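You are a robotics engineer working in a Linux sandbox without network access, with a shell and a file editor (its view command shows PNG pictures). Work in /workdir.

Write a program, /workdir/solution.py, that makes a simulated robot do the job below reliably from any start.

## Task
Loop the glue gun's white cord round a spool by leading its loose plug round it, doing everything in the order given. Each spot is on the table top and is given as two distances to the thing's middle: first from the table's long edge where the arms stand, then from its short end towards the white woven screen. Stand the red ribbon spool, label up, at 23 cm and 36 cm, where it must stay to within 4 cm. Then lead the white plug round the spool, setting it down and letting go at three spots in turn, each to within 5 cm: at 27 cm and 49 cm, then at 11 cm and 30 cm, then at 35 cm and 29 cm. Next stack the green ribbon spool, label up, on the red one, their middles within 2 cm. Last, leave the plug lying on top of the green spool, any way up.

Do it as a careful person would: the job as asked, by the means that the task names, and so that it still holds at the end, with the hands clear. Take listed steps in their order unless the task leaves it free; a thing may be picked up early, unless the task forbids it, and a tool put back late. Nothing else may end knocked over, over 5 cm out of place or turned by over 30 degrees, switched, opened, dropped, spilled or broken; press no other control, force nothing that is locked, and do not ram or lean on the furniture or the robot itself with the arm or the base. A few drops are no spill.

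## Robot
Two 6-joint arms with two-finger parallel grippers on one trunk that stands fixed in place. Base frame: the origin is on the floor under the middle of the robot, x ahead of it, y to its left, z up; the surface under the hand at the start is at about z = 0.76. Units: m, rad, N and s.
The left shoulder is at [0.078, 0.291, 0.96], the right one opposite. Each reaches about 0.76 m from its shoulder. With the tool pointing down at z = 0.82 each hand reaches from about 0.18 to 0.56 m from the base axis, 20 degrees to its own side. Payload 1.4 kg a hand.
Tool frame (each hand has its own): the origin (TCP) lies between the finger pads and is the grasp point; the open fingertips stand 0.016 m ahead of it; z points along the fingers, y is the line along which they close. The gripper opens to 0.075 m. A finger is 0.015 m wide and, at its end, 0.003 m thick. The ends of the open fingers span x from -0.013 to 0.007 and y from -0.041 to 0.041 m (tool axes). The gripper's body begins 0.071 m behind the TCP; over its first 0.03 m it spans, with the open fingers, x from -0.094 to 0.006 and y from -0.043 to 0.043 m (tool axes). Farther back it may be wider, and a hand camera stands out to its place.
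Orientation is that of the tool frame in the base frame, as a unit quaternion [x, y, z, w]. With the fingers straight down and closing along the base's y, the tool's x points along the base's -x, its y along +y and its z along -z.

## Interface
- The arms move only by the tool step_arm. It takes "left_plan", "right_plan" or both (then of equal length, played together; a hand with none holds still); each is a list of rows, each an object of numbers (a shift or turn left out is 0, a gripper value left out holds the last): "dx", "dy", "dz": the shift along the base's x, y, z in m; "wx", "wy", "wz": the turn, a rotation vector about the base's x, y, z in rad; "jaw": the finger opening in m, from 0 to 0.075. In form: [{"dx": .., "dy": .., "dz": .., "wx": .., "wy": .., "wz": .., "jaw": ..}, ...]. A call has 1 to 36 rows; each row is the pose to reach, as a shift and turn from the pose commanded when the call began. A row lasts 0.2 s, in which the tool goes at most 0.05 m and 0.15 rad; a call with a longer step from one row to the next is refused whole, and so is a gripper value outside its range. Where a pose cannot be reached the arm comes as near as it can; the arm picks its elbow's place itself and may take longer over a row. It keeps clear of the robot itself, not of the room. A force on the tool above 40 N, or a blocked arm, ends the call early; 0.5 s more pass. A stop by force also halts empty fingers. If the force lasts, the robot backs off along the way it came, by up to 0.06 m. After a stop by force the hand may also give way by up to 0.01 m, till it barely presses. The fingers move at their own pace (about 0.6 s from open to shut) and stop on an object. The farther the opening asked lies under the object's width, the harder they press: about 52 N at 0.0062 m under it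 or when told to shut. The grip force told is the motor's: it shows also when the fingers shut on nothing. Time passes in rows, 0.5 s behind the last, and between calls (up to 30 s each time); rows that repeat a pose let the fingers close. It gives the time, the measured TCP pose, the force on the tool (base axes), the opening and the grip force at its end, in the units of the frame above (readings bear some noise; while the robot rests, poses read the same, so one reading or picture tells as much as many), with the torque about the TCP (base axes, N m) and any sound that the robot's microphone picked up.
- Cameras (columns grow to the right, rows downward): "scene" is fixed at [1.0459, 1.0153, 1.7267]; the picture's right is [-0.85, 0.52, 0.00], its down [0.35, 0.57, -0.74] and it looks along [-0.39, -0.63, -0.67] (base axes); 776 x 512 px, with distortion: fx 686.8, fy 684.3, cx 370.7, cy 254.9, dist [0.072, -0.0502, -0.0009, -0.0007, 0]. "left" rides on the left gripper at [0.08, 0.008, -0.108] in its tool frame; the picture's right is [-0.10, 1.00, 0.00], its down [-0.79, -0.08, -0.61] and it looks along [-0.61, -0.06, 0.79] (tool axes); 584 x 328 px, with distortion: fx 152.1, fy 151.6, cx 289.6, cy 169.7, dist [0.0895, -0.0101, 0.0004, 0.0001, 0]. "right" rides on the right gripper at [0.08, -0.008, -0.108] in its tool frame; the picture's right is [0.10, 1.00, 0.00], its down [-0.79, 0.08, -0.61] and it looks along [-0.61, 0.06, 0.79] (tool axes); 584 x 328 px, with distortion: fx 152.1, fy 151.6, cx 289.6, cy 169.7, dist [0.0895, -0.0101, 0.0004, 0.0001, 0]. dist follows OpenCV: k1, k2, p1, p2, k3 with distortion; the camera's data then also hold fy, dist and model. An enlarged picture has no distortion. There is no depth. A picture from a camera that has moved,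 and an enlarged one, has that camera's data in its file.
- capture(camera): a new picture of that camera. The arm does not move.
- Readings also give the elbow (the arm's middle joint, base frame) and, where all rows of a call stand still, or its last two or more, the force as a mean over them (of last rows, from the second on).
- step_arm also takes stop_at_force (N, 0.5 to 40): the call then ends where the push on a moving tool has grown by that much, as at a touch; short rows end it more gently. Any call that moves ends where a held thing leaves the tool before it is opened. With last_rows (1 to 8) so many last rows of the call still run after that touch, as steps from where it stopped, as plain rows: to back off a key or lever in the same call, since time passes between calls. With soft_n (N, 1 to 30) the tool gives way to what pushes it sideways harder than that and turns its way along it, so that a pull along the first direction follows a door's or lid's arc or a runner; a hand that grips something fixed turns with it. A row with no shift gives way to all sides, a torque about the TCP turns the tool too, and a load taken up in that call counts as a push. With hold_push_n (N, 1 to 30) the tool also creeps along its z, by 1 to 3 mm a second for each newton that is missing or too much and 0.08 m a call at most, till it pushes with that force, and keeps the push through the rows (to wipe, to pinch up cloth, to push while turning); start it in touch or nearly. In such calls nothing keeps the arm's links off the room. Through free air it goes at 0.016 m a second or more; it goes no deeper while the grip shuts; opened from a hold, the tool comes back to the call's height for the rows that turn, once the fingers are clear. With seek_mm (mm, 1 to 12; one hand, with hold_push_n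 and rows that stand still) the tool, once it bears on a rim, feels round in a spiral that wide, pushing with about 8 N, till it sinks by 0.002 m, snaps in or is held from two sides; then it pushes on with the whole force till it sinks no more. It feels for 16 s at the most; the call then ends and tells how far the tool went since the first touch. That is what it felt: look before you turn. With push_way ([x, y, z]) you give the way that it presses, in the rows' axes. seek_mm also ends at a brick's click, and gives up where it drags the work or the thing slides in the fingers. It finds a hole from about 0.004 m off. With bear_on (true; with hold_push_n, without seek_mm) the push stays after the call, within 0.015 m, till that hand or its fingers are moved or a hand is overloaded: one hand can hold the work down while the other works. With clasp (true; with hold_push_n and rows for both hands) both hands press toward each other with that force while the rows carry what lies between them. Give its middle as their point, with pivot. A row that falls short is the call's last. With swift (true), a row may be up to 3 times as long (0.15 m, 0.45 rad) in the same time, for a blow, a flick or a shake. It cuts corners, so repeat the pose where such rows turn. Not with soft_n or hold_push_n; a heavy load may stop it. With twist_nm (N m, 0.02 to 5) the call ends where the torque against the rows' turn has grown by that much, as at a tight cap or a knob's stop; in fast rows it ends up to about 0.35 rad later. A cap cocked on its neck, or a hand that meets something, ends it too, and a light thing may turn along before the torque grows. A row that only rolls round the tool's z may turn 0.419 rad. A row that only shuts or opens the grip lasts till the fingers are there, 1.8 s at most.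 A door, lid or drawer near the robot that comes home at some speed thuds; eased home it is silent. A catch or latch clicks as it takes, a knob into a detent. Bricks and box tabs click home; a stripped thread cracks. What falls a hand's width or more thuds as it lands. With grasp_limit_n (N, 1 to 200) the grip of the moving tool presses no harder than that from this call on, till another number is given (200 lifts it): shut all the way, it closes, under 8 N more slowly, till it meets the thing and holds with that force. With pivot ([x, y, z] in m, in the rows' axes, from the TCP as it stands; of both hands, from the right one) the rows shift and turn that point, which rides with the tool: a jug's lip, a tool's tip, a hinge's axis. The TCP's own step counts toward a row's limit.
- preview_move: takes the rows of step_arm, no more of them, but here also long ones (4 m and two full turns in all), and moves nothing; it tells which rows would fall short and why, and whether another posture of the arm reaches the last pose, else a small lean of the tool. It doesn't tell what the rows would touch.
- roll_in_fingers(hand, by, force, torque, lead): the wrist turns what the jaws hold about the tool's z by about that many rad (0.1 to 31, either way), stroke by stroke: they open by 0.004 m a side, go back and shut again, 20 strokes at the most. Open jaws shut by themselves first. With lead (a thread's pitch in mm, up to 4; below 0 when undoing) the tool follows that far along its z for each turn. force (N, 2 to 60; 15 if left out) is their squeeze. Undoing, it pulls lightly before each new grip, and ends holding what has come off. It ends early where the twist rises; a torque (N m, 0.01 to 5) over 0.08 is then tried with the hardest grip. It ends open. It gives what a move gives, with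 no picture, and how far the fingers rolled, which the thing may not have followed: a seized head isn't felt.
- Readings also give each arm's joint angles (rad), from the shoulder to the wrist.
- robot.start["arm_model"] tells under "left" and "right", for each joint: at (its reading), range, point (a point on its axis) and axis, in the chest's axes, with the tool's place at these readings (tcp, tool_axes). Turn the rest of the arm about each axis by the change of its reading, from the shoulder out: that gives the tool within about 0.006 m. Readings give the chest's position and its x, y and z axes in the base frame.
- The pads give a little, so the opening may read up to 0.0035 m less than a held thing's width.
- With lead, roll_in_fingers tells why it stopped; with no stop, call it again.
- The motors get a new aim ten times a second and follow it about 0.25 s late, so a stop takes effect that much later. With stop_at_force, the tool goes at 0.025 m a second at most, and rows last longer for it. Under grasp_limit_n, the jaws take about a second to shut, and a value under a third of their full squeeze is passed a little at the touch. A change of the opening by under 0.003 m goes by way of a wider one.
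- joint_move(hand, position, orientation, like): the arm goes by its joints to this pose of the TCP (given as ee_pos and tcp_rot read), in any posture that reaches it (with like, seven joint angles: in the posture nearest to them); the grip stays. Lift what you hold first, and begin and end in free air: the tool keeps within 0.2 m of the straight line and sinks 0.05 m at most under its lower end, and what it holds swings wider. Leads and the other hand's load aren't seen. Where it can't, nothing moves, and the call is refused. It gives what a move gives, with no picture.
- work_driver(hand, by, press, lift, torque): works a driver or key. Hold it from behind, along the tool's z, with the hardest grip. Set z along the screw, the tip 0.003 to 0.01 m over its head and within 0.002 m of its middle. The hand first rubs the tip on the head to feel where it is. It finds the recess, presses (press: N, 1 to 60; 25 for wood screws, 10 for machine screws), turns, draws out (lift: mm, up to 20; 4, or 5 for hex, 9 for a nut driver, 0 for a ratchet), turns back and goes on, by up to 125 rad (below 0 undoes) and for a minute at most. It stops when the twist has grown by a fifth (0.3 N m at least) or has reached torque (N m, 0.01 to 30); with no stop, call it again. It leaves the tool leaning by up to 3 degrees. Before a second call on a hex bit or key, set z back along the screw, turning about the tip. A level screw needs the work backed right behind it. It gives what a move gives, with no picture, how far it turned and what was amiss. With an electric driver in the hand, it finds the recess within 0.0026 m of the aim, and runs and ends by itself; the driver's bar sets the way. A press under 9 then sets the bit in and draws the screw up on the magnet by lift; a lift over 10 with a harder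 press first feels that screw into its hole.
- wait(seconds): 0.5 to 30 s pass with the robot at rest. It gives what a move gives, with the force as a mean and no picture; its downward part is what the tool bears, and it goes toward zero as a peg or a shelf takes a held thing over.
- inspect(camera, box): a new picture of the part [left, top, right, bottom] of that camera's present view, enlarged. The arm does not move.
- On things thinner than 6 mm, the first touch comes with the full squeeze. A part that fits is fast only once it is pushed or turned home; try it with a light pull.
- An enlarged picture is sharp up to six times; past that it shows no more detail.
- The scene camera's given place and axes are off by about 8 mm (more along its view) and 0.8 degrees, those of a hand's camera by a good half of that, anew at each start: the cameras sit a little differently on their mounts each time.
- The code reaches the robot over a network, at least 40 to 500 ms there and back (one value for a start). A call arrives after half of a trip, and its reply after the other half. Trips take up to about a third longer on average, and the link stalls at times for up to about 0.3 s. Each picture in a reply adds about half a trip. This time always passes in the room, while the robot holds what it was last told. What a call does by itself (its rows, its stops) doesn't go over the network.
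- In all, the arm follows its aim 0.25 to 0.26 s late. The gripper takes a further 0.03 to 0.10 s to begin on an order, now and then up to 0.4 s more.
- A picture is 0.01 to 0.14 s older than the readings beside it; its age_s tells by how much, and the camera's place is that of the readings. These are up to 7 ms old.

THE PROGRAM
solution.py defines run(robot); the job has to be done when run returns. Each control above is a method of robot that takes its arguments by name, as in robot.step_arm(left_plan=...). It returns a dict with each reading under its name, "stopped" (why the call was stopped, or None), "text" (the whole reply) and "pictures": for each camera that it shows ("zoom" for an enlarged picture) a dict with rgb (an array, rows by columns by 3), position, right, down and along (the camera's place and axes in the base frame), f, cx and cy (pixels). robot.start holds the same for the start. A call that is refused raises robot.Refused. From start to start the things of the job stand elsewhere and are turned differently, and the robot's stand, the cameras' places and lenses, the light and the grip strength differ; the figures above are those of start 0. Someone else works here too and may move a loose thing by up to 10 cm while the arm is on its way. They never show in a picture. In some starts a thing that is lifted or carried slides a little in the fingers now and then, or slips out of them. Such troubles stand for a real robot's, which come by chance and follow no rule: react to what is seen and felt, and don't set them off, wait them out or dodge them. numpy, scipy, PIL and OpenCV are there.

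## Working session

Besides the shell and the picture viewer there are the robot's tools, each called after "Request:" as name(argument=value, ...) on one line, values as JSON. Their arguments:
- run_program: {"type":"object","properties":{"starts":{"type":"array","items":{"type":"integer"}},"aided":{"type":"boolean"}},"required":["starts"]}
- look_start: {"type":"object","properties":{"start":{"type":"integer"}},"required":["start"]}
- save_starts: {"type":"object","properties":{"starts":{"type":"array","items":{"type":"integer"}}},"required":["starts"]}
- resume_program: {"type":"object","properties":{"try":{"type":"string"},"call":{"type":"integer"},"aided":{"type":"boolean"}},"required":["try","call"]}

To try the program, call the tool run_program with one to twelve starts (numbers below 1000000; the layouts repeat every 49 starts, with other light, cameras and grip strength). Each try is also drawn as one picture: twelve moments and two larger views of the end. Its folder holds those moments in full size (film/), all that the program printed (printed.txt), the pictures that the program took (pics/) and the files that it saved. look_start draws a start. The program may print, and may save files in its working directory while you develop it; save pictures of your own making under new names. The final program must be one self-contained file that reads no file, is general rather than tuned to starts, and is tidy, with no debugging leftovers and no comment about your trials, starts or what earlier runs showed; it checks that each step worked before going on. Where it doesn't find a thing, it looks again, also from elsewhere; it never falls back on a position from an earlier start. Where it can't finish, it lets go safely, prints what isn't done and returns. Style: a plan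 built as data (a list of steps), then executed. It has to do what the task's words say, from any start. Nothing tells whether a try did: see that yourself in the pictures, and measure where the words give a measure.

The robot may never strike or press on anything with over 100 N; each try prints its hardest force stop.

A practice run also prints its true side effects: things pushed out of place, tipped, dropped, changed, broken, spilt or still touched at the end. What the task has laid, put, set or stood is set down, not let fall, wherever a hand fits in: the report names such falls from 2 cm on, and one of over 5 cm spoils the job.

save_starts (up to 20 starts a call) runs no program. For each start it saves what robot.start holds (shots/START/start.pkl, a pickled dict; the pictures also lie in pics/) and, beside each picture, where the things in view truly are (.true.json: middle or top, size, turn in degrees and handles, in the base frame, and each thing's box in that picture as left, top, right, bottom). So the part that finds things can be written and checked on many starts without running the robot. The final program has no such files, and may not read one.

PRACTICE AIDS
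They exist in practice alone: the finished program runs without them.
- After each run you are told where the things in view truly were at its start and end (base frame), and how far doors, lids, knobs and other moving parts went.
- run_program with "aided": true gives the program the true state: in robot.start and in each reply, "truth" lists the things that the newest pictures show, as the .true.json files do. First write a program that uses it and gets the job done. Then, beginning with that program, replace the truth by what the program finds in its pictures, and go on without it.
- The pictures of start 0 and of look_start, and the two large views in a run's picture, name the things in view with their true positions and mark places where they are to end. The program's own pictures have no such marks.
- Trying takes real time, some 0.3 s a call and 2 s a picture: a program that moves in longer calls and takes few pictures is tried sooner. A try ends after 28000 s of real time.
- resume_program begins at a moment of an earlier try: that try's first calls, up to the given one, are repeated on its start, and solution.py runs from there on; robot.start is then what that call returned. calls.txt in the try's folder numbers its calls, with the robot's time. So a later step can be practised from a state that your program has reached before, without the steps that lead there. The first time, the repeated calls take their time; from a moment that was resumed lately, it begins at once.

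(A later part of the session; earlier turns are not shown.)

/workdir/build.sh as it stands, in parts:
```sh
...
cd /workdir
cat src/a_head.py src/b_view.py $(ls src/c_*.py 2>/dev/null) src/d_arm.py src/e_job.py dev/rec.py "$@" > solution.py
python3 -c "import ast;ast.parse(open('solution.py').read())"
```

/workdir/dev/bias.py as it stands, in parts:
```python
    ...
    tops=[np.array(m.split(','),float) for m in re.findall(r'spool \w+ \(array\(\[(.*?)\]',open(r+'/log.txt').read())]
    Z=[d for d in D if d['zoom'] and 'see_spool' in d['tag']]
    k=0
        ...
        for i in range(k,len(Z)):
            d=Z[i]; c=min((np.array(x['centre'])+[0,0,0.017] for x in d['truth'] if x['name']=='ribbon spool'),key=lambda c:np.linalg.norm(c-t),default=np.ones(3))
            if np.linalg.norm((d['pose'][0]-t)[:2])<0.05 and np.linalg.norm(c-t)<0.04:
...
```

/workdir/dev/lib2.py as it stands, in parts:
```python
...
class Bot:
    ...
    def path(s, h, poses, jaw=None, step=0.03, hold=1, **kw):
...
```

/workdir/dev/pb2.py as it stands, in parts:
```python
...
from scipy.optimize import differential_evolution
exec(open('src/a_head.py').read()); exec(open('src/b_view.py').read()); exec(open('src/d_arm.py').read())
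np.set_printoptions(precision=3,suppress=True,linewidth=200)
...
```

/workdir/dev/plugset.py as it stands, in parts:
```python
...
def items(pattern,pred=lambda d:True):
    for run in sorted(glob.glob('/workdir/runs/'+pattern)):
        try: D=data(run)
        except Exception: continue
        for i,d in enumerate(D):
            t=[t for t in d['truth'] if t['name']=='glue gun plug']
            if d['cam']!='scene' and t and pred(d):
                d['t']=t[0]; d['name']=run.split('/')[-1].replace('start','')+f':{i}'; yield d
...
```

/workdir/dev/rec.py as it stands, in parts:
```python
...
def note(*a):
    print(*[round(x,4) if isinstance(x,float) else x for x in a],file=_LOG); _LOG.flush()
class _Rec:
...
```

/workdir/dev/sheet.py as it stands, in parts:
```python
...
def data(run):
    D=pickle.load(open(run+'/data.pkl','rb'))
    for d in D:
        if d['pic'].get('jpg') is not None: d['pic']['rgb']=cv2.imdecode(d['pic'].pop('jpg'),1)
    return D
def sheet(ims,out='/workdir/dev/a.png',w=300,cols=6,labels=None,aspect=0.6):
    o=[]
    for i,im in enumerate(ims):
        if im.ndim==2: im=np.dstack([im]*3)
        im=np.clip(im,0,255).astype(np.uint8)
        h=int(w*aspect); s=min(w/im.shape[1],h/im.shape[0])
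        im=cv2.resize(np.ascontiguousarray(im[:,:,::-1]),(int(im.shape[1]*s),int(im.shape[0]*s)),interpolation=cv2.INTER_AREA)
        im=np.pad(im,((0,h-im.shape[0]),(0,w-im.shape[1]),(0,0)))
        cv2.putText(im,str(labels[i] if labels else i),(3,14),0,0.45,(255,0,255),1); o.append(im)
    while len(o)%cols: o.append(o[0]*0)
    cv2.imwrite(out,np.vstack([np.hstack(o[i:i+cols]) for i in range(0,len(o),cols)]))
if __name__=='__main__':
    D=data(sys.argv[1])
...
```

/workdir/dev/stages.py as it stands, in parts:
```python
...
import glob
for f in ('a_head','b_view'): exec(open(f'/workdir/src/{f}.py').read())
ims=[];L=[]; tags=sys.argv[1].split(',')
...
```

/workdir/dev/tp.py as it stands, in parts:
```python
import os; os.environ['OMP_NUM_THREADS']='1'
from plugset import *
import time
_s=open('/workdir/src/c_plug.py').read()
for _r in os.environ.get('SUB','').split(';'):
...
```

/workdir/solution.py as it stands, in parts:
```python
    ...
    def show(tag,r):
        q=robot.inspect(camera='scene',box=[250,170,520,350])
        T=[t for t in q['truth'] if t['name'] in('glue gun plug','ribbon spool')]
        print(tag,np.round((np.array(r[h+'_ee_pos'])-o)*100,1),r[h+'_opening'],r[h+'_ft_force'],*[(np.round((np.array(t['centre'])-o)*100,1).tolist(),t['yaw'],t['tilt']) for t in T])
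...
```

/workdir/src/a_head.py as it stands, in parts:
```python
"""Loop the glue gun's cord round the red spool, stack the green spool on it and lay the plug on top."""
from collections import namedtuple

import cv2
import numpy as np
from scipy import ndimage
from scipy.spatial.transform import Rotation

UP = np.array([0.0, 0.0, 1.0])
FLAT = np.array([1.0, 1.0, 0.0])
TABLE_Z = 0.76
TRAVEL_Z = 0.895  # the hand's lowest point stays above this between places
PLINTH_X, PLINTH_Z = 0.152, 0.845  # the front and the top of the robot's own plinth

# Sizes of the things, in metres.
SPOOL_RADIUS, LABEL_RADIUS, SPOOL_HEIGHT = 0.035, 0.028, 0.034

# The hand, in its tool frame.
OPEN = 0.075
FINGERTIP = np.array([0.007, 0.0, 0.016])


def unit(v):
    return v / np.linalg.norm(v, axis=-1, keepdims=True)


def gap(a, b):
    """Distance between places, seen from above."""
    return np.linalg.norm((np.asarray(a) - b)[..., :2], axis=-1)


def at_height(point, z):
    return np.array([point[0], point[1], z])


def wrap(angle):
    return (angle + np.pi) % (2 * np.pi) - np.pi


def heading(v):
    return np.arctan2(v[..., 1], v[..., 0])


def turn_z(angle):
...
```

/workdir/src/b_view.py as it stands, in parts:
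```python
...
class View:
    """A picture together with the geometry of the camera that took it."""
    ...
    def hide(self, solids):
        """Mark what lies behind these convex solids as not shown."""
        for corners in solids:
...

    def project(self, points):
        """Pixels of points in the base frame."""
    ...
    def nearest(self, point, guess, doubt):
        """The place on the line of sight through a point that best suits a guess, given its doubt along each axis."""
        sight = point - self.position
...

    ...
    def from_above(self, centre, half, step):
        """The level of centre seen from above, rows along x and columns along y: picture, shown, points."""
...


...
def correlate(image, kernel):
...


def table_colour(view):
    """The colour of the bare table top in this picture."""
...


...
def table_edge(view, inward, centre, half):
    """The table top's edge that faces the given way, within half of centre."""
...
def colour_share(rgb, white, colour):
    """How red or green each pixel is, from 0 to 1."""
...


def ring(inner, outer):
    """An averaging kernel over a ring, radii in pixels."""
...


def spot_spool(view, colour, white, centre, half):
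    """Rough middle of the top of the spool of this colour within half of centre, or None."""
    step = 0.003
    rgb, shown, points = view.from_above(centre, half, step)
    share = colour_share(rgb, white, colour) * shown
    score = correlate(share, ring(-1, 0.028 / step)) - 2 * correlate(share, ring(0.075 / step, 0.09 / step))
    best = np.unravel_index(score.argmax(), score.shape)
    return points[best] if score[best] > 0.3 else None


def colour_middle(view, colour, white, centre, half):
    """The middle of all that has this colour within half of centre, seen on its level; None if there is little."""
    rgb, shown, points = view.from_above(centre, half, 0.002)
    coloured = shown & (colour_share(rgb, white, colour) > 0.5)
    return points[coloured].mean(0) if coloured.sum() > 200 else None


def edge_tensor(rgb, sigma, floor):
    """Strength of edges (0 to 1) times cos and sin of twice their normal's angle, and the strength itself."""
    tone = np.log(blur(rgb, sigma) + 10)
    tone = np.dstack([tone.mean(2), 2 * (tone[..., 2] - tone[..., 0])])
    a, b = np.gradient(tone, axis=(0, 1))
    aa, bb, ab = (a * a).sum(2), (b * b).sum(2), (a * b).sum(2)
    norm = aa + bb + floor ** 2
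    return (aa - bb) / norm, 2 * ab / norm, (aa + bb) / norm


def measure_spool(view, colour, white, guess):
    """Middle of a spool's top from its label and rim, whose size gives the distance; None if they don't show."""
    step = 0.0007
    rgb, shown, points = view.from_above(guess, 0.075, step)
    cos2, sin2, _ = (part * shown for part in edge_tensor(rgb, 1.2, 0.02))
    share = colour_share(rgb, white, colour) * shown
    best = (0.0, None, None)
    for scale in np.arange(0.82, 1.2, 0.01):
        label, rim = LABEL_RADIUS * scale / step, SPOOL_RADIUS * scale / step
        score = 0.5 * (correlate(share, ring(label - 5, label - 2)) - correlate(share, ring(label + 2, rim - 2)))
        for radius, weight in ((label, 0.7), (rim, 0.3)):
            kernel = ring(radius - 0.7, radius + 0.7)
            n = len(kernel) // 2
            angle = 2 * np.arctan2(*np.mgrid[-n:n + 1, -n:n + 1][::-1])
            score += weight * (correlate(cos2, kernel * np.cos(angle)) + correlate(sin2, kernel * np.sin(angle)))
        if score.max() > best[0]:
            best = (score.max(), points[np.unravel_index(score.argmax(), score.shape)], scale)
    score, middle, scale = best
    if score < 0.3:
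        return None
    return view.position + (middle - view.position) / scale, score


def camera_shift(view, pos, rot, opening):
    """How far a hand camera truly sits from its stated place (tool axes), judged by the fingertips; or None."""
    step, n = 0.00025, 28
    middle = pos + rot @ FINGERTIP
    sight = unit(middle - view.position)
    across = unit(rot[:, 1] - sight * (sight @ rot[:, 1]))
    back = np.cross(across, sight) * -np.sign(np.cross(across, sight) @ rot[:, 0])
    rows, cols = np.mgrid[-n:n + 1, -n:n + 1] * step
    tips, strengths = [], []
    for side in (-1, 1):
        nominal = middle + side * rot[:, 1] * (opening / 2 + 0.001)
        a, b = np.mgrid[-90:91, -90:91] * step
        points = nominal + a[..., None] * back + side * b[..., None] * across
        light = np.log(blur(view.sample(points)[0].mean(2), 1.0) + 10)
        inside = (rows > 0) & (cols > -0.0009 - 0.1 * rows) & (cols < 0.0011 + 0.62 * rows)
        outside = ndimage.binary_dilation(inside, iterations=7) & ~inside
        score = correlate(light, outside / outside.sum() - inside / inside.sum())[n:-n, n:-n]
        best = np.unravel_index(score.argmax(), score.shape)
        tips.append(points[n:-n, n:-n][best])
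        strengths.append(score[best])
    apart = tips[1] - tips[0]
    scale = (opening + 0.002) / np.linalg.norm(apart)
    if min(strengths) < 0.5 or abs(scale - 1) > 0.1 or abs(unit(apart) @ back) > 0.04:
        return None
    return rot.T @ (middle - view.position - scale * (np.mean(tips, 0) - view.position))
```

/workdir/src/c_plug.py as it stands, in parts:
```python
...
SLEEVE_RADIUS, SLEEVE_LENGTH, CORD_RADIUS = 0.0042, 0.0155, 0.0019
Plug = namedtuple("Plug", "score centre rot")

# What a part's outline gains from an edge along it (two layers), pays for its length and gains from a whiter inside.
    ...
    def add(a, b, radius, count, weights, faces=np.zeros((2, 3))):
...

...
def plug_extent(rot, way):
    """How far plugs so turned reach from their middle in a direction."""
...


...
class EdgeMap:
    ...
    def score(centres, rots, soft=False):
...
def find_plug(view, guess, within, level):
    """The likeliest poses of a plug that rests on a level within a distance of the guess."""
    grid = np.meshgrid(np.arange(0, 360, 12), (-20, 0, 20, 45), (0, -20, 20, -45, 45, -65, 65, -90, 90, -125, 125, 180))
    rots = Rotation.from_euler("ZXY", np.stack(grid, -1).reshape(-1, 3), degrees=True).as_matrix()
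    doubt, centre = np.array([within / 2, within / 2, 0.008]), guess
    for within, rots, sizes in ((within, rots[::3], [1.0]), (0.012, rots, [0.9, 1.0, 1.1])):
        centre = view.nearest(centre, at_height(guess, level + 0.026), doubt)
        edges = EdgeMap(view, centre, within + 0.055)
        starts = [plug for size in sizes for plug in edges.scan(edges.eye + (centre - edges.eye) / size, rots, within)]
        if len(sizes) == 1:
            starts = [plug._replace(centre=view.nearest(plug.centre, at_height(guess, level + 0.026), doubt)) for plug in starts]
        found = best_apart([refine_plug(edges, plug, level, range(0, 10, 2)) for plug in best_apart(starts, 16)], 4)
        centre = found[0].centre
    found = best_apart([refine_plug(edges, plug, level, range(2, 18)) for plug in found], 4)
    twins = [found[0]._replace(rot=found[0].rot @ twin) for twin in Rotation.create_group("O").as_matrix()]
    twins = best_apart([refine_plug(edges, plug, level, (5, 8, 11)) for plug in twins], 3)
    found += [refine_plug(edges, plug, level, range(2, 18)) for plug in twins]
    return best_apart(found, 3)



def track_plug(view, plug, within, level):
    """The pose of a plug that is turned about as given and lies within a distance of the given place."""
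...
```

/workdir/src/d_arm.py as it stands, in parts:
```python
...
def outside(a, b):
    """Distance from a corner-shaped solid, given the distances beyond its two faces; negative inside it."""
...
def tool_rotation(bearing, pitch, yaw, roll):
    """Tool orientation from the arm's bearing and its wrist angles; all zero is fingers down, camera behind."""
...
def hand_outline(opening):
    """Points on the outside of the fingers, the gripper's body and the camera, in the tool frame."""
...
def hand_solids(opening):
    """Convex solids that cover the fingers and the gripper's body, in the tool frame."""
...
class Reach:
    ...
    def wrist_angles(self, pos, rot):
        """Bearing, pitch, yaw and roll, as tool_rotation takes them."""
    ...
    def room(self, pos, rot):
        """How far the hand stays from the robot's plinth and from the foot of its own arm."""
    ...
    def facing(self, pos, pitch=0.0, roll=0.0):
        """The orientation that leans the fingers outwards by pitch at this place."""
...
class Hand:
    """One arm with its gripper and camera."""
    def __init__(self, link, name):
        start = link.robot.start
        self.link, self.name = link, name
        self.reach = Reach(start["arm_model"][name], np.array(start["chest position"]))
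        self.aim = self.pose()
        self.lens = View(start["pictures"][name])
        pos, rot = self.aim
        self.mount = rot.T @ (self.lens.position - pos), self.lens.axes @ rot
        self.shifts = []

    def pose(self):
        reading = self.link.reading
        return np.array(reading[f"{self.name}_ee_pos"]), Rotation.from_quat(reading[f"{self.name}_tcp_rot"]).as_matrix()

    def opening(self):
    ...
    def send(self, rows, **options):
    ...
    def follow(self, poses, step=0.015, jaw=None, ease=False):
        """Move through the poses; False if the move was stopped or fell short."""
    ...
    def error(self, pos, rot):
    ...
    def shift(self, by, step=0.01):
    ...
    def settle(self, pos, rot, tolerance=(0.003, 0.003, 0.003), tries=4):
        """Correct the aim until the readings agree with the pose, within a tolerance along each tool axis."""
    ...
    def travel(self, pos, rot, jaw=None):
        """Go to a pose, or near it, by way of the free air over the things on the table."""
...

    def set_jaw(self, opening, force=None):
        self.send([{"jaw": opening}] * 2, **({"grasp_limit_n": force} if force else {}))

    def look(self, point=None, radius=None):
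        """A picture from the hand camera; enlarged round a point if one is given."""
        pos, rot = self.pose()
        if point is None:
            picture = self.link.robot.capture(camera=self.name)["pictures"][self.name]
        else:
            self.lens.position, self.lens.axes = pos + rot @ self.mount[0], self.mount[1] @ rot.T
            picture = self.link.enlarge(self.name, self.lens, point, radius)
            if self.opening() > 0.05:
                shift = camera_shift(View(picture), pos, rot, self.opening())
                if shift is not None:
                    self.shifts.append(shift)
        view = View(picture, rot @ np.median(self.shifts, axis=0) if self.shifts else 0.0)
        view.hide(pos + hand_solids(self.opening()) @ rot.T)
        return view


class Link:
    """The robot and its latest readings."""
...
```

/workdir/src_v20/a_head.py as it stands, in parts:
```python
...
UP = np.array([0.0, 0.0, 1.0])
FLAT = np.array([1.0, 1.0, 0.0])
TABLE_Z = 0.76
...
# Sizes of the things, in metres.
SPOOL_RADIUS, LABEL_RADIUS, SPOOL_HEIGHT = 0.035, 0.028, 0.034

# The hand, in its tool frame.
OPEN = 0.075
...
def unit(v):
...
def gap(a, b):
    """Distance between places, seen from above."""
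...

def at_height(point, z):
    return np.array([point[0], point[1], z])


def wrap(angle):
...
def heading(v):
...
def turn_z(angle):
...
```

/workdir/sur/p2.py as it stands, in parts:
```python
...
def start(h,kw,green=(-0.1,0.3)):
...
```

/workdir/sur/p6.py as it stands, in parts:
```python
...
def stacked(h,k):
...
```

```bash
cd /workdir && python3 - <<'EOF'
import re
s=open('src/b_view.py').read()
a=s.index('def colour_middle'); b=s.index('def edge_tensor'); s=s[:a]+s[b:]
s=s.replace('return points[best] if score[best] > 0.3 else None','return points[best] if score[best] > 0.1 else None')
s=s.replace('''    share = colour_share(rgb, white, colour) * shown
    best = (0.0, None, None)
    for scale''','''    share = (colour_share(rgb, white, colour) - 2 * colour_share(rgb, white, OTHER_COLOUR[colour])) * shown
    best = (0.0, None, None)
    for scale''')
s=s.replace('''score = 0.5 * (correlate(share, ring(label - 5, label - 2)) - correlate(share, ring(label + 2, rim - 2)))''','''score = 0.5 * (correlate(share, ring(label - 5, label - 2)) - correlate(abs(share), ring(label + 2, rim - 2)))''')
open('src/b_view.py','w').write(s)
s=open('src/a_head.py').read()
s=s.replace('''0.035, 0.028, 0.034
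''','''0.035, 0.028, 0.034
OTHER_COLOUR = {"red": "green", "green": "red"}
''')
open('src/a_head.py','w').write(s)
EOF
cat > dev/ts.py <<'EOF'
"""spool measure benchmark on recorded zooms"""
import os; os.environ['OMP_NUM_THREADS']='1'
import sys,glob; sys.path.insert(0,'/workdir/dev')
from sheet import *
from multiprocessing import Pool
for f in ('a_head','b_view','c_plug','d_arm'): exec(open(f'/workdir/src/{f}.py').read().replace('if score < 0.3:','if score <= 0:'))
cv2.setNumThreads(1)
def go(r):
    out=[]
    for i,d in enumerate(data(r)):
        if d['cam']=='scene' or not d['zoom'] or 'see_spool' not in d['tag'] or i%2: continue
        v=View(d['pic']); pos,rot=d['pose']; v.hide(pos+hand_solids(d['opening'])@rot.T)
        T=[np.array(t['centre'])+[0,0,0.017] for t in d['truth'] if t['name']=='ribbon spool' and gap(t['centre'],pos)<0.08]
        if not T: continue
        g=max(T,key=lambda t:t[2]); w=table_colour(v)
        f=[measure_spool(v,c,w,g) for c in ('red','green')]; s=[x[1] if x else 0 for x in f]
        o=measure_spool(v,'green',w,g+[0,0.09*(-1)**(i//2),0])
        out.append((r[-8:],i,max(s),min(s),int(np.argmax(s)),o[1] if o else 0))
    return out
if __name__=='__main__':
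    with Pool(2) as P: R=sum(P.map(go,sorted(glob.glob('/workdir/runs/021*'))),[])
    E=np.array([r[2:] for r in R]); pc=lambda x:np.percentile(x,[0,5,25,50,75,95,100]).round(2)
    print(len(R),'true',pc(E[:,0]),'other',pc(E[:,1]),'off',pc(E[:,3])); print([(r[0],r[1],round(float(r[2]),2),round(float(r[3]),2),r[4]) for r in R if r[2]<0.8 or r[3]>0.4])
EOF
time python3 dev/ts.py
```

```text
78 true [0.78 0.8  1.07 1.35 1.42 1.46 1.47] other [0.11 0.14 0.18 0.25 0.38 0.8  0.86] off [0.07 0.11 0.16 0.28 0.5  0.73 0.89]
[('_start10', 2, 0.98, 0.58, 1), ('_start10', 6, 1.02, 0.53, 1), ('_start10', 8, 1.07, 0.43, 1), ('_start39', 2, 1.15, 0.41, 1), ('_start39', 6, 1.12, 0.44, 1), ('_start39', 8, 0.85, 0.85, 1), ('_start39', 12, 0.86, 0.86, 1), ('_start39', 26, 0.86, 0.86, 1), ('1_start4', 2, 0.78, 0.23, 1), ('1_start4', 8, 0.9, 0.49, 0), ('1_start4', 76, 1.46, 0.5, 0), ('1_start4', 78, 1.43, 0.61, 1), ('1_start4', 80, 1.43, 0.55, 1), ('1_start4', 94, 1.07, 0.66, 0), ('_start46', 2, 0.8, 0.8, 1), ('_start46', 8, 0.8, 0.8, 1), ('_start46', 14, 0.8, 0.8, 1), ('_start48', 84, 1.46, 0.63, 1), ('_start48', 86, 1.43, 0.43, 1)]
real	2m6.219s
user	3m48.143s
sys	0m0.739s
```

```bash
cd /workdir && python3 - <<'EOF'
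import sys,glob; sys.path.insert(0,'dev')
from sheet import *
ims=[];L=[]
for r in sorted(glob.glob('runs/021*')):
    D=data(r)
    k=[i for i,d in enumerate(D) if d['zoom'] and 'see_spool' in d['tag'] and any(t['name']=='ribbon spool' and t['centre'][2]>0.8 for t in d['truth'])]
    if k: ims.append(D[k[0]]['pic']['rgb']); L.append(r[-8:]+' %d'%k[0])
sheet(ims,w=460,cols=3,labels=L,aspect=0.57)
EOF
```

```text
(no output)
```

View /workdir/dev/a.png

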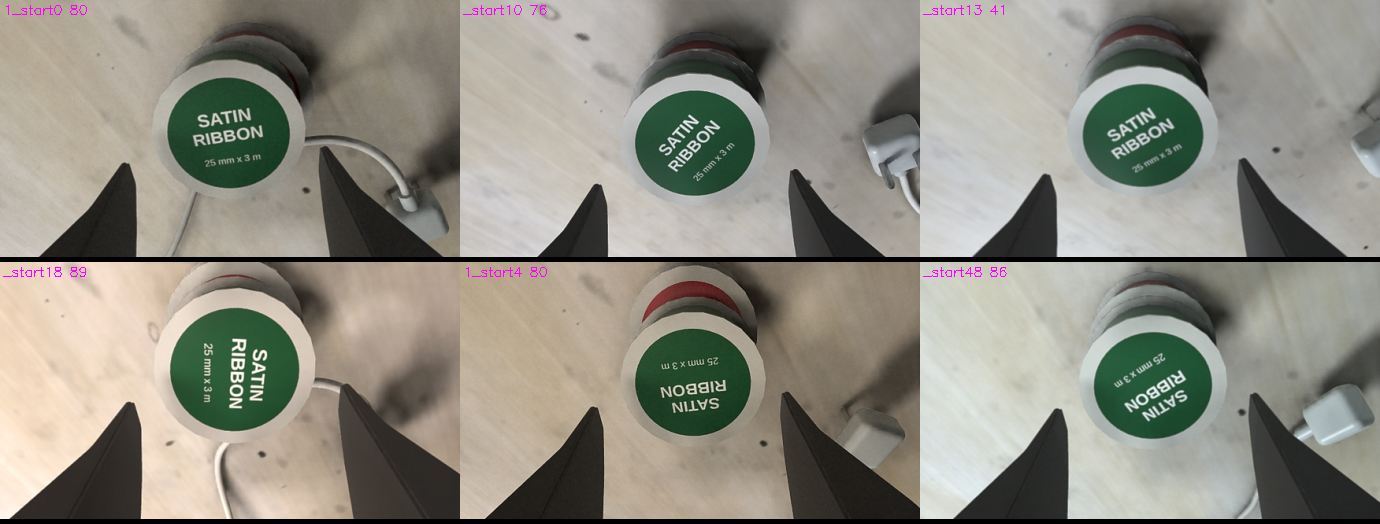

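```bash
cd /workdir && python3 - <<'EOF'
s=open('src/a_head.py').read()
s=s.replace("SPOOL_RADIUS, LABEL_RADIUS, SPOOL_HEIGHT = 0.035, 0.028, 0.034","SPOOL_RADIUS, RIBBON_RADIUS, LABEL_RADIUS, SPOOL_HEIGHT = 0.035, 0.031, 0.028, 0.034")
s=s.replace('''def at_height(''','''def gap_to_way(point, start, end):
    """Distance from a place to a straight way, seen from above."""
    return gap(np.linspace(start, end, 40), point).min()


def angle_between(a, b):
    return Rotation.from_matrix(a @ b.T).magnitude()


def grid(*values):
    """All combinations of the values, as one flat array for each."""
    return [part.ravel() for part in np.meshgrid(*values)]


def at_height(''')
open('src/a_head.py','w').write(s)

s=open('src/b_view.py').read()
s=s.replace('''def spot_spool(view, colour, white, centre, half):''','''def ring_angles(kernel):
    """The direction of each pixel of a kernel from its middle."""
    n = len(kernel) // 2
    return np.arctan2(*np.mgrid[-n:n + 1, -n:n + 1][::-1])


def spot_spool(view, colour, centre, half):''')
s=s.replace('''    share = colour_share(rgb, white, colour) * shown
    score = correlate(share, ring(-1''','''    share = colour_share(rgb, table_colour(view), colour) * shown
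    score = correlate(share, ring(-1''')
a=s.index('def measure_spool'); b=s.index('def camera_shift')
s=s[:a]+'''def measure_spool(view, colour, guess):
    """Middle of a spool's top from its label and rim, whose size gives the distance; None if they don't show."""
    step, white = 0.0007, table_colour(view)
    rgb, shown, points = view.from_above(guess, 0.075, step)
    cos2, sin2 = (part * shown for part in edge_tensor(rgb, 1.2, 0.02))
    share = (colour_share(rgb, white, colour) - 2 * colour_share(rgb, white, OTHER_COLOUR[colour])) * shown
    best, top = 0.55, None
    for scale in np.arange(0.76, 1.28, 0.012):
        label, rim = LABEL_RADIUS * scale / step, SPOOL_RADIUS * scale / step
        score = 0.5 * (correlate(share, ring(label - 5, label - 2)) - correlate(abs(share), ring(label + 2, rim - 2)))
        for radius, weight in ((label, 0.7), (rim, 0.3)):
            kernel = ring(radius - 0.7, radius + 0.7)
            angle = 2 * ring_angles(kernel)
            score += weight * (correlate(cos2, kernel * np.cos(angle)) + correlate(sin2, kernel * np.sin(angle)))
        if score.max() > best:
            middle = points[np.unravel_index(score.argmax(), score.shape)]
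            best, top = score.max(), view.position + (middle - view.position) / scale
    return top


def measure_foot(view, colour, guess):
    """Middle of a spool's foot on the level of guess, from the near lower edge of its ribbon; None if that is hidden."""
    step = 0.001
    rgb, shown, points = view.from_above(guess, 0.08, step)
    share, score = colour_share(rgb, table_colour(view), colour) * shown, 0.0
    for inner, outer, weight in ((-0.003, 0.0, 1), (0.0, 0.003, -1), (0.003, 0.03, -2)):
        kernel = ring((RIBBON_RADIUS + inner) / step, (RIBBON_RADIUS + outer) / step)
        kernel *= np.cos(ring_angles(kernel) - heading(view.position - guess)) > 0.4
        score = score + weight * correlate(share, kernel / kernel.sum())
    best = np.unravel_index(score.argmax(), score.shape)
    return points[best] if score[best] > 0.25 else None


'''+s[b:]
s=s.replace('''Strength of edges (0 to 1) times cos and sin of twice their normal's angle, and the strength itself.''','''Strength of edges (0 to 1) times cos and sin of twice their normal's angle.''').replace("return (aa - bb) / norm, 2 * ab / norm, (aa + bb) / norm","return (aa - bb) / norm, 2 * ab / norm")
open('src/b_view.py','w').write(s)

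s=open('src/c_plug.py').read()
s=s.replace('Plug = namedtuple("Plug", "score centre rot")','Plug = namedtuple("Plug", "score centre rot")\nPLUG_FAINT, PLUG_SURE = 0.12, 0.24  # the least scores of a plug in one picture and, as a mean, in two')
s=s.replace('''    grid = np.meshgrid(np.arange(0, 360, 12), (-20, 0, 20, 45), (0, -20, 20, -45, 45, -65, 65, -90, 90, -125, 125, 180))
    rots = Rotation.from_euler("ZXY", np.stack(grid, -1).reshape(-1, 3), degrees=True).as_matrix()''','''    angles = grid(np.arange(0, 360, 12), (-20, 0, 20, 45), (0, -20, 20, -45, 45, -65, 65, -90, 90, -125, 125, 180))
    rots = Rotation.from_euler("ZXY", np.transpose(angles), degrees=True).as_matrix()''')
s=s.rstrip('\n')+'''


def agreed_plug(views, found, level):
    """The pose that suits two views best, given the poses found in each; None if they agree on none."""
    pairs = [(plug, track_plug(views[1], plug, 0.03, level)) for plug in found[0]]
    pairs += [(track_plug(views[0], plug, 0.03, level), plug) for plug in found[1]]
    pairs = [(a, b) for a, b in pairs if min(a.score, b.score) > PLUG_FAINT and angle_between(a.rot, b.rot) < 0.5]
    pair = max(pairs, key=lambda pair: pair[0].score + pair[1].score, default=None)
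    if pair is None or pair[0].score + pair[1].score < 2 * PLUG_SURE:
        return None
    scores, centres, rots = map(np.array, zip(*pair))
    rot = Rotation.from_matrix(rots).mean(scores).as_matrix()
    eyes = np.array([view.position for view in views])
    sights = centres - eyes
    crossing = eyes + sights * np.linalg.lstsq(sights.T * [1, -1], eyes[1] - eyes[0], rcond=None)[0][:, None]
    height = np.median([crossing[:, 2].mean(), centres[:, 2].mean(), level + plug_extent(rot, -UP)])
    note("     heights", *np.round((np.array([crossing[:, 2].mean(), *centres[:, 2]]) - level - plug_extent(rot, -UP)) * 1000), "miss", np.linalg.norm(crossing[0] - crossing[1]), scores)
    return Plug(scores.mean(), (eyes + sights * (height - eyes[:, 2:]) / sights[:, 2:]).mean(0), rot)


'''
open('src/c_plug.py','w').write(s)

s=open('src/d_arm.py').read()
s=s.replace('''        self.link, self.name = link, name
''','''        self.link, self.name, self.bias = link, name, np.zeros(3)
''')
s=s.replace('''        return np.array(reading[f"{self.name}_ee_pos"]), Rotation.from_quat(reading[f"{self.name}_tcp_rot"]).as_matrix()
''','''        return reading[f"{self.name}_ee_pos"] - self.bias, Rotation.from_quat(reading[f"{self.name}_tcp_rot"]).as_matrix()

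    def correct(self, error):
        """Allow from now on for an error in the places that this hand measures."""
        self.bias, self.reach.base = self.bias + error, self.reach.base - error
        self.aim = self.aim[0] - error, self.aim[1]
''')
s=s.replace("camera_shift(View(picture), pos","camera_shift(View(picture, -self.bias), pos")
s=s.replace("view = View(picture, rot @ np.median(self.shifts, axis=0) if self.shifts else 0.0)","view = View(picture, rot @ np.median(self.shifts or [np.zeros(3)], axis=0) - self.bias)")
open('src/d_arm.py','w').write(s)
EOF
cat > src/e_job.py <<'EOF'
# ---------------------------------------------------------------- the job

SPOOL_GRIP, SPOOL_FORCE = 0.011, 20  # how far under its top a spool is gripped, and how hard
PLUG_GRIP, PLUG_FORCE, PLUG_WIDTHS = np.array([-0.003, 0.0, 0.0]), 30, (0.018, 0.06)
STACK_Z = TABLE_Z + 2 * SPOOL_HEIGHT
Carry = namedtuple("Carry", "cost hand grasp rots")


class Unfinished(Exception):
    """A step could not be done."""


def clearance(pos, rot, obstacles):
    """Least distance from the open hand at these poses to the table and to upright cylinders."""
    outline = hand_outline(OPEN)
    points = pos[..., None, :] + outline @ np.swapaxes(rot, -1, -2)
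    least = points[..., 2] - TABLE_Z - 0.1 * np.maximum(-outline[:, 2], 0)
    for top, radius in obstacles:
        least = np.minimum(least, outside(gap(points, top) - radius, points[..., 2] - top[2]) - 0.006)
    return least.min(-1)


def strain(hand, pos, rot, obstacles):
    """How awkward these poses are for a hand: 0 if easy, 10 or more if it can't take them."""
    spare = hand.reach.spare(pos, rot)
    cost = np.where(spare > 0.004, 20 * np.maximum(0.03 - spare, 0), 10.0)
    cost += 100 * np.maximum(0.002 - clearance(pos, rot, obstacles), 0)
    return cost + 100 * np.maximum(0.015 - hand.reach.room(pos, rot), 0)


def back_off(rot):
    """The way out from a grip: back along the fingers and a little upwards."""
    return 0.02 * UP - 0.035 * rot[..., 2]


class Workplace:
    """The two hands, the table's measures and what is known of the things on it."""

    def __init__(self, robot):
        self.link = Link(robot)
        self.hands = [Hand(self.link, name) for name in ("left", "right")]
        self.corner = self.table_axes = None
        self.spools, self.plug = {}, None

    def spot(self, from_edge, from_end, height=0.0):
        return self.corner + np.array([from_edge, from_end]) @ self.table_axes + height * UP

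    def obstacles(self, but=None):
        found = [(top, SPOOL_RADIUS) for colour, top in self.spools.items() if colour != but]
        if self.plug and but != "plug":
            found.append((self.plug.centre + 0.015 * UP, 0.025))
        return found

    def nearer_hand(self, point):
        return min(self.hands, key=lambda hand: gap(hand.reach.base, point))

    def park(self, hand):
        place = at_height(hand.reach.base * [1, 1.5, 1] + [0.16, 0, 0], 1.0)
        if np.linalg.norm(hand.aim[0] - place) > 0.05:
            hand.travel(place, hand.reach.facing(place, 0.2), OPEN)

    def take_turn(self, hand):
        for other in self.hands:
            if other is not hand:
                self.park(other)

    def clear_hands(self):
        """Set down and let go of whatever is still held, and take both hands out of the way."""
        for hand in self.hands:
            if PLUG_WIDTHS[0] < hand.opening() < OPEN - 0.003:
                hand.set_down(TABLE_Z + 0.026)
                hand.set_jaw(OPEN)
            self.park(hand)

    def overlook(self, hand, point, side=0.0):
        """Bring a hand to where its camera looks steeply down on a point that lies so far to its side."""
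        pitch, roll, ahead = grid(np.arange(-0.2, 1.1, 0.1), np.arange(-1.2, 1.21, 0.3), (0.02, 0.035))
        rots = tool_rotation(heading(point - hand.reach.base), pitch, 0.0, roll)
        pos = point - np.einsum("nij,jn->ni", rots, np.broadcast_arrays(ahead, side, 0.096))
        pos[:, 2] = np.maximum(pos[:, 2], max([TABLE_Z] + [top[2] for top, _ in self.obstacles()]) + 0.05)
        steepness = unit(pos + rots @ hand.mount[0] - point)[:, 2]
        best = np.argmin(strain(hand, pos, rots, []) - 5 * steepness + 0.4 * abs(roll) + 2 * np.maximum(-pitch, 0))
        self.take_turn(hand)
        hand.travel(pos[best], rots[best], OPEN)

    def measure_edge(self, hand, inward, places):
        """Find an edge from above, looking along it, then measure it with the fingers close over it."""
        along = np.cross(UP, inward) * (1 if inward[1] else -1)
        rot = tool_rotation(heading(along), 0.0, 0.0, 0.0)
        for place in places:
            hand.travel(place, rot, OPEN)
            hand.look(hand.pose()[0], 0.05)
            rough = table_edge(hand.look(), inward, place + 0.1 * along, 0.25)
            if rough is None:
                continue
            over = place - rough[1] * ((place - rough[0]) @ rough[1] - 0.04)
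            hand.travel(at_height(over, TABLE_Z + 0.06), rot)
            hand.look(hand.pose()[0], 0.05)
            edge = table_edge(hand.look(), inward, over + 0.03 * along, 0.14)
            if edge is not None:
                return over - edge[1] * ((over - edge[0]) @ edge[1]), edge[1]
        raise Unfinished("the table's edges were not found")

    def measure_table(self):
        hand = self.hands[0]
        self.take_turn(hand)
        places = np.array([[0.4, 0.4, 0.95], [0.34, 0.52, 0.98], [0.45, 0.3, 0.98]])
        on_end, from_end = self.measure_edge(hand, -np.eye(3)[1], places)
        places = on_end * [0, 1, 0] + np.array([[0.28, -0.33, 0.95], [0.34, -0.25, 1.0], [0.24, -0.4, 1.0]])
        on_edge, inward = self.measure_edge(hand, np.eye(3)[0], places)
        inward = unit(inward + np.cross(UP, from_end))
        self.table_axes = np.array([inward, np.cross(inward, UP)])
        self.corner = at_height(on_edge + self.table_axes[1] * ((on_end - on_edge) @ self.table_axes[1]), TABLE_Z)
        note("corner", self.corner, np.degrees(heading(inward)))


class SpoolWork(Workplace):
    """Finding and moving the spools."""

    def search_views(self):
        """Pictures of the whole work place: the fixed camera's first, then the hands' from several places."""
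        yield View(self.link.robot.capture(camera="scene")["pictures"]["scene"])
        for spot in ((0.2, 0.6), (0.22, 0.3), (0.34, 0.5), (0.3, 0.15), (0.12, 0.45), (0.3, 0.75)):
            place = self.spot(*spot, 0.19)
            hand = self.nearer_hand(place)
            self.take_turn(hand)
            hand.travel(place, hand.reach.facing(place, 0.15), OPEN)
            yield hand.look()

    def search_spool(self, colour):
        """Look for a spool from one place after another, and make sure of it from close by."""
        for view in self.search_views():
            rough = spot_spool(view, colour, self.spot(0.27, 0.45, SPOOL_HEIGHT), (0.3, 0.45))
            if rough is not None:
                hand = self.nearer_hand(rough)
                self.overlook(hand, rough)
                self.spools[colour] = rough
                if self.see_spool(hand, colour, wide=True) is not None:
                    return
        raise Unfinished(f"the {colour} spool was not found")

    def see_spool(self, hand, colour, wide=False):
        """Measure a spool with the hand camera where it stands now: the middle of its top, or None if it is lost."""
        last = self.spools.pop(colour)
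        for attempt in range(wide, 2):
            guess = spot_spool(hand.look(), colour, last, 0.16) if attempt else last
            for _ in range(2):
                top = None if guess is None else measure_spool(hand.look(guess, 0.06), colour, guess)
                note_spool(self, hand, colour, top)
                if top is not None and gap(top, guess) < 0.025:
                    self.spools[colour] = top
                    return top
                guess = top
        return None

    def study_spool(self, hand, colour):
        """Take a hand over a spool and measure it; search for it if it is not there."""
        for _ in range(3):
            if colour not in self.spools:
                self.search_spool(colour)
            self.overlook(hand, self.spools[colour])
            if self.see_spool(hand, colour) is not None:
                return self.spools[colour]
        raise Unfinished(f"the {colour} spool could not be measured")

    def match_hands(self, colour):
        """Let both hands measure one spool, and take it that the truth lies between their measures."""
        for _ in range(3):
            tops = np.array([self.study_spool(hand, colour) for hand in self.hands[::-1]])
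            if gap(*tops) < 0.05:
                self.spools[colour] = at_height(tops.mean(0), TABLE_Z + SPOOL_HEIGHT)
                for hand, top in zip(self.hands[::-1], tops):
                    hand.correct(top - self.spools[colour])
                note("bias", *[hand.bias for hand in self.hands])
                return
        raise Unfinished("the two hands' measures do not agree")

    def plan_spool(self, colour, goal):
        """The hand and its orientations for taking the spool and for standing its top at goal, or None."""
        best = (5.0, None)
        lean, toward = np.meshgrid(np.arange(0, 0.9, 0.04), np.arange(-1.2, 1.21, 0.15), indexing="ij")
        for hand in self.hands:
            ends = []
            for top in (self.spools[colour], goal):
                rot = tool_rotation(heading(top - hand.reach.base) + toward, lean, 0.0, 0.0)
                pos = top - SPOOL_GRIP * UP + np.zeros_like(rot[..., 0])
                others = [other for other in self.obstacles(colour) if gap(other[0], top) > 0.03]
                cost = 0.4 * abs(toward) + np.maximum(*(strain(hand, pos + z * UP, rot, others) for z in (0.0, 0.05)))
                ends.append((cost.min(1), rot[np.arange(len(rot)), cost.argmin(1)]))
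            total = ends[0][0] + ends[1][0] + lean[:, 0]
            if total.min() < best[0]:
                best = (total.min(), (hand, ends[0][1][total.argmin()], ends[1][1][total.argmin()]))
        return best[1]

    def hover_over(self, hand, colour, rot):
        """Measure a spool from just above with the hand so turned; True if it is about where it was thought."""
        thought = self.spools[colour]
        self.take_turn(hand)
        hand.travel(thought + 0.05 * UP, rot, OPEN)
        top = self.see_spool(hand, colour)
        return top is not None and gap(top, thought) < 0.04

    def grip_spool(self, hand, colour, rot):
        """Centre the open fingers over the spool, lower them round it and shut them; True if they hold it."""
        if not self.hover_over(hand, colour, rot):
            return False
        planned = top = self.spools[colour]
        for _ in range(5):
            hover = top + 0.028 * UP
            if np.linalg.norm(hover - hand.pose()[0]) > 0.012:
                hand.follow([(hover, rot)], 0.015)
            hand.settle(hover, rot, (0.004, 0.0008, 0.005))
            top = self.see_spool(hand, colour)
            if top is None or gap(top, planned) > 0.03:
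                return False
            off = (top - hand.pose()[0]) * FLAT @ rot
            if abs(off[1]) < 0.0013 and abs(off[0]) < 0.005:
                break
        grip = top - SPOOL_GRIP * UP
        hand.shift((grip - hand.pose()[0]) * UP, 0.008)
        for _ in range(3):
            short = (grip - hand.pose()[0])[2]
            if short > -0.003 or hand.aim[0][2] < grip[2] - 0.018:
                break
            hand.shift(short * UP)
        note("  at", hand.pose()[0] - grip, off)
        if hand.pose()[0][2] < grip[2] + 0.008:
            hand.set_jaw(0.0, SPOOL_FORCE)
            note("  opening", hand.opening())
            if hand.opening() > 2 * SPOOL_RADIUS - 0.006:
                return True
            hand.set_jaw(OPEN)
        hand.follow([(top + 0.05 * UP, rot)], 0.015)
        return False

    def carry_spool(self, hand, colour, goal, put, base=None):
        """Carry the gripped spool no higher than need be and stand it with its top at goal.

        A spool that it is to stand on is looked at on the way; if that has moved, this one is stood beside it.
        """
        start, (pos, rot) = self.spools[colour], hand.pose()
        held = rot.T @ (start - pos)
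        passed = [top[2] for top, radius in self.obstacles(colour) if gap_to_way(top, start, goal) < radius + 0.055]
        lift = max(start[2], goal[2], *np.add(passed, SPOOL_HEIGHT)) + 0.02 - start[2] + pos[2]
        hand.follow([(at_height(pos, lift), hand.aim[1])], 0.015, ease=True)
        if base and gap(start, goal) > 0.12:
            beside = goal + 0.12 * unit((start - goal) * FLAT)
            if hand.follow([(at_height(beside, lift), put)], 0.02, ease=True):
                top = self.see_spool(hand, base)
                if top is None or gap(top, goal) > 0.03:
                    goal = start
        end = goal - put @ held
        if hand.opening() > SPOOL_RADIUS:
            hand.follow([(at_height(end, lift), put)], 0.02, ease=True)
        if hand.opening() > SPOOL_RADIUS:
            hand.settle(at_height(end, lift), put, (0.003, 0.003, 0.01))
            hand.set_down(end[2])
        hand.set_jaw(OPEN)
        pos, rot = hand.pose()
        self.spools[colour] = at_height(pos + rot @ held, goal[2])
        hand.follow([(hand.aim[0] + 0.075 * UP, hand.aim[1])], 0.012, ease=True)
        return self.see_spool(hand, colour)

    def stand_spool(self, colour, spot, tolerance):
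        """Move a spool until it is seen to stand at a spot; from one hand to the other if neither reaches both ends."""
        goal = self.spot(*spot, SPOOL_HEIGHT)
        for _ in range(8):
            if colour not in self.spools:
                self.search_spool(colour)
            if gap(self.spools[colour], goal) < tolerance and abs(self.spools[colour] - goal)[2] < SPOOL_HEIGHT / 2:
                return
            relays = [self.spot(a, b, SPOOL_HEIGHT) for a in (0.2, 0.12) for b in (0.36, 0.26, 0.46)]
            free = [relay for relay in relays if all(gap(relay, top) > 0.09 for top, _ in self.obstacles())]
            plans = ((target, self.plan_spool(colour, target)) for target in [goal] + free)
            target, plan = next((pair for pair in plans if pair[1]), (None, None))
            if plan is None:
                raise Unfinished(f"the {colour} spool is out of reach")
            hand, take, put = plan
            note("PLAN", colour, hand.name, np.degrees(np.arccos(-take[2, 2])))
            if self.grip_spool(hand, colour, take):
                self.carry_spool(hand, colour, target, put)
        raise Unfinished(f"the {colour} spool would not stand in its place")

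    def stack_offset(self, hand):
        """From the green spool's middle to the red one's under it, seen aslant; None if they don't show so stacked."""
        for back in (0.06, 0.1):
            if "green" not in self.spools or abs(self.spools["green"][2] - STACK_Z) > 0.014:
                return None
            top = self.spools["green"]
            place = top + 0.05 * UP - back * unit((top - hand.reach.base) * FLAT)
            self.take_turn(hand)
            hand.travel(place, hand.reach.facing(place, 0.3), OPEN)
            if self.see_spool(hand, "green") is not None:
                foot = self.spools["green"] - (2 * SPOOL_HEIGHT - 0.003) * UP
                found = measure_foot(hand.look(foot + 0.02 * UP, 0.07), "red", foot)
                note_foot(self, foot, found)
                if found is not None:
                    self.spools["red"] = self.spools["green"] + found - foot - SPOOL_HEIGHT * UP
                    return found - foot
        return None

    def stack_spools(self, spot, aside):
        """Stand the green spool on the red one at its spot, until they are seen to be so."""
        hand = self.hands[0]
        for attempt in range(7):
            offset = self.stack_offset(hand)
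            if offset is not None and gap(self.spools["red"], self.spot(*spot)) < 0.032:
                if gap(offset, 0.0) < (0.011 if attempt < 3 else 0.016):
                    return
                plan = self.plan_spool("green", self.spools["green"] + offset)
                if plan and self.grip_spool(plan[0], "green", plan[1]):
                    self.carry_spool(plan[0], "green", self.spools["green"] + offset, plan[1])
                continue
            self.stand_spool("green", aside, 0.12)
            self.study_spool(hand, "red")
            self.stand_spool("red", spot, 0.024)
            plan = self.plan_spool("green", self.spools["red"] + SPOOL_HEIGHT * UP)
            if plan is None:
                self.stand_spool("green", aside, 0.03)
            elif self.hover_over(plan[0], "red", plan[2]) and self.grip_spool(plan[0], "green", plan[1]):
                self.carry_spool(plan[0], "green", self.spools["red"] + SPOOL_HEIGHT * UP, plan[2], base="red")
        raise Unfinished("the green spool would not stand on the red one")


class Job(SpoolWork):
    """Finding and moving the plug, and the job as a whole."""

    def __init__(self, robot):
        super().__init__(robot)
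        self.plug_seen_by = self.plug_start = self.easy_heading = None
        self.plug_lost = False

    def plug_level(self):
        return self.plug.centre[2] - plug_extent(self.plug.rot, -UP)

    def locate_plug(self, hand, guess, within):
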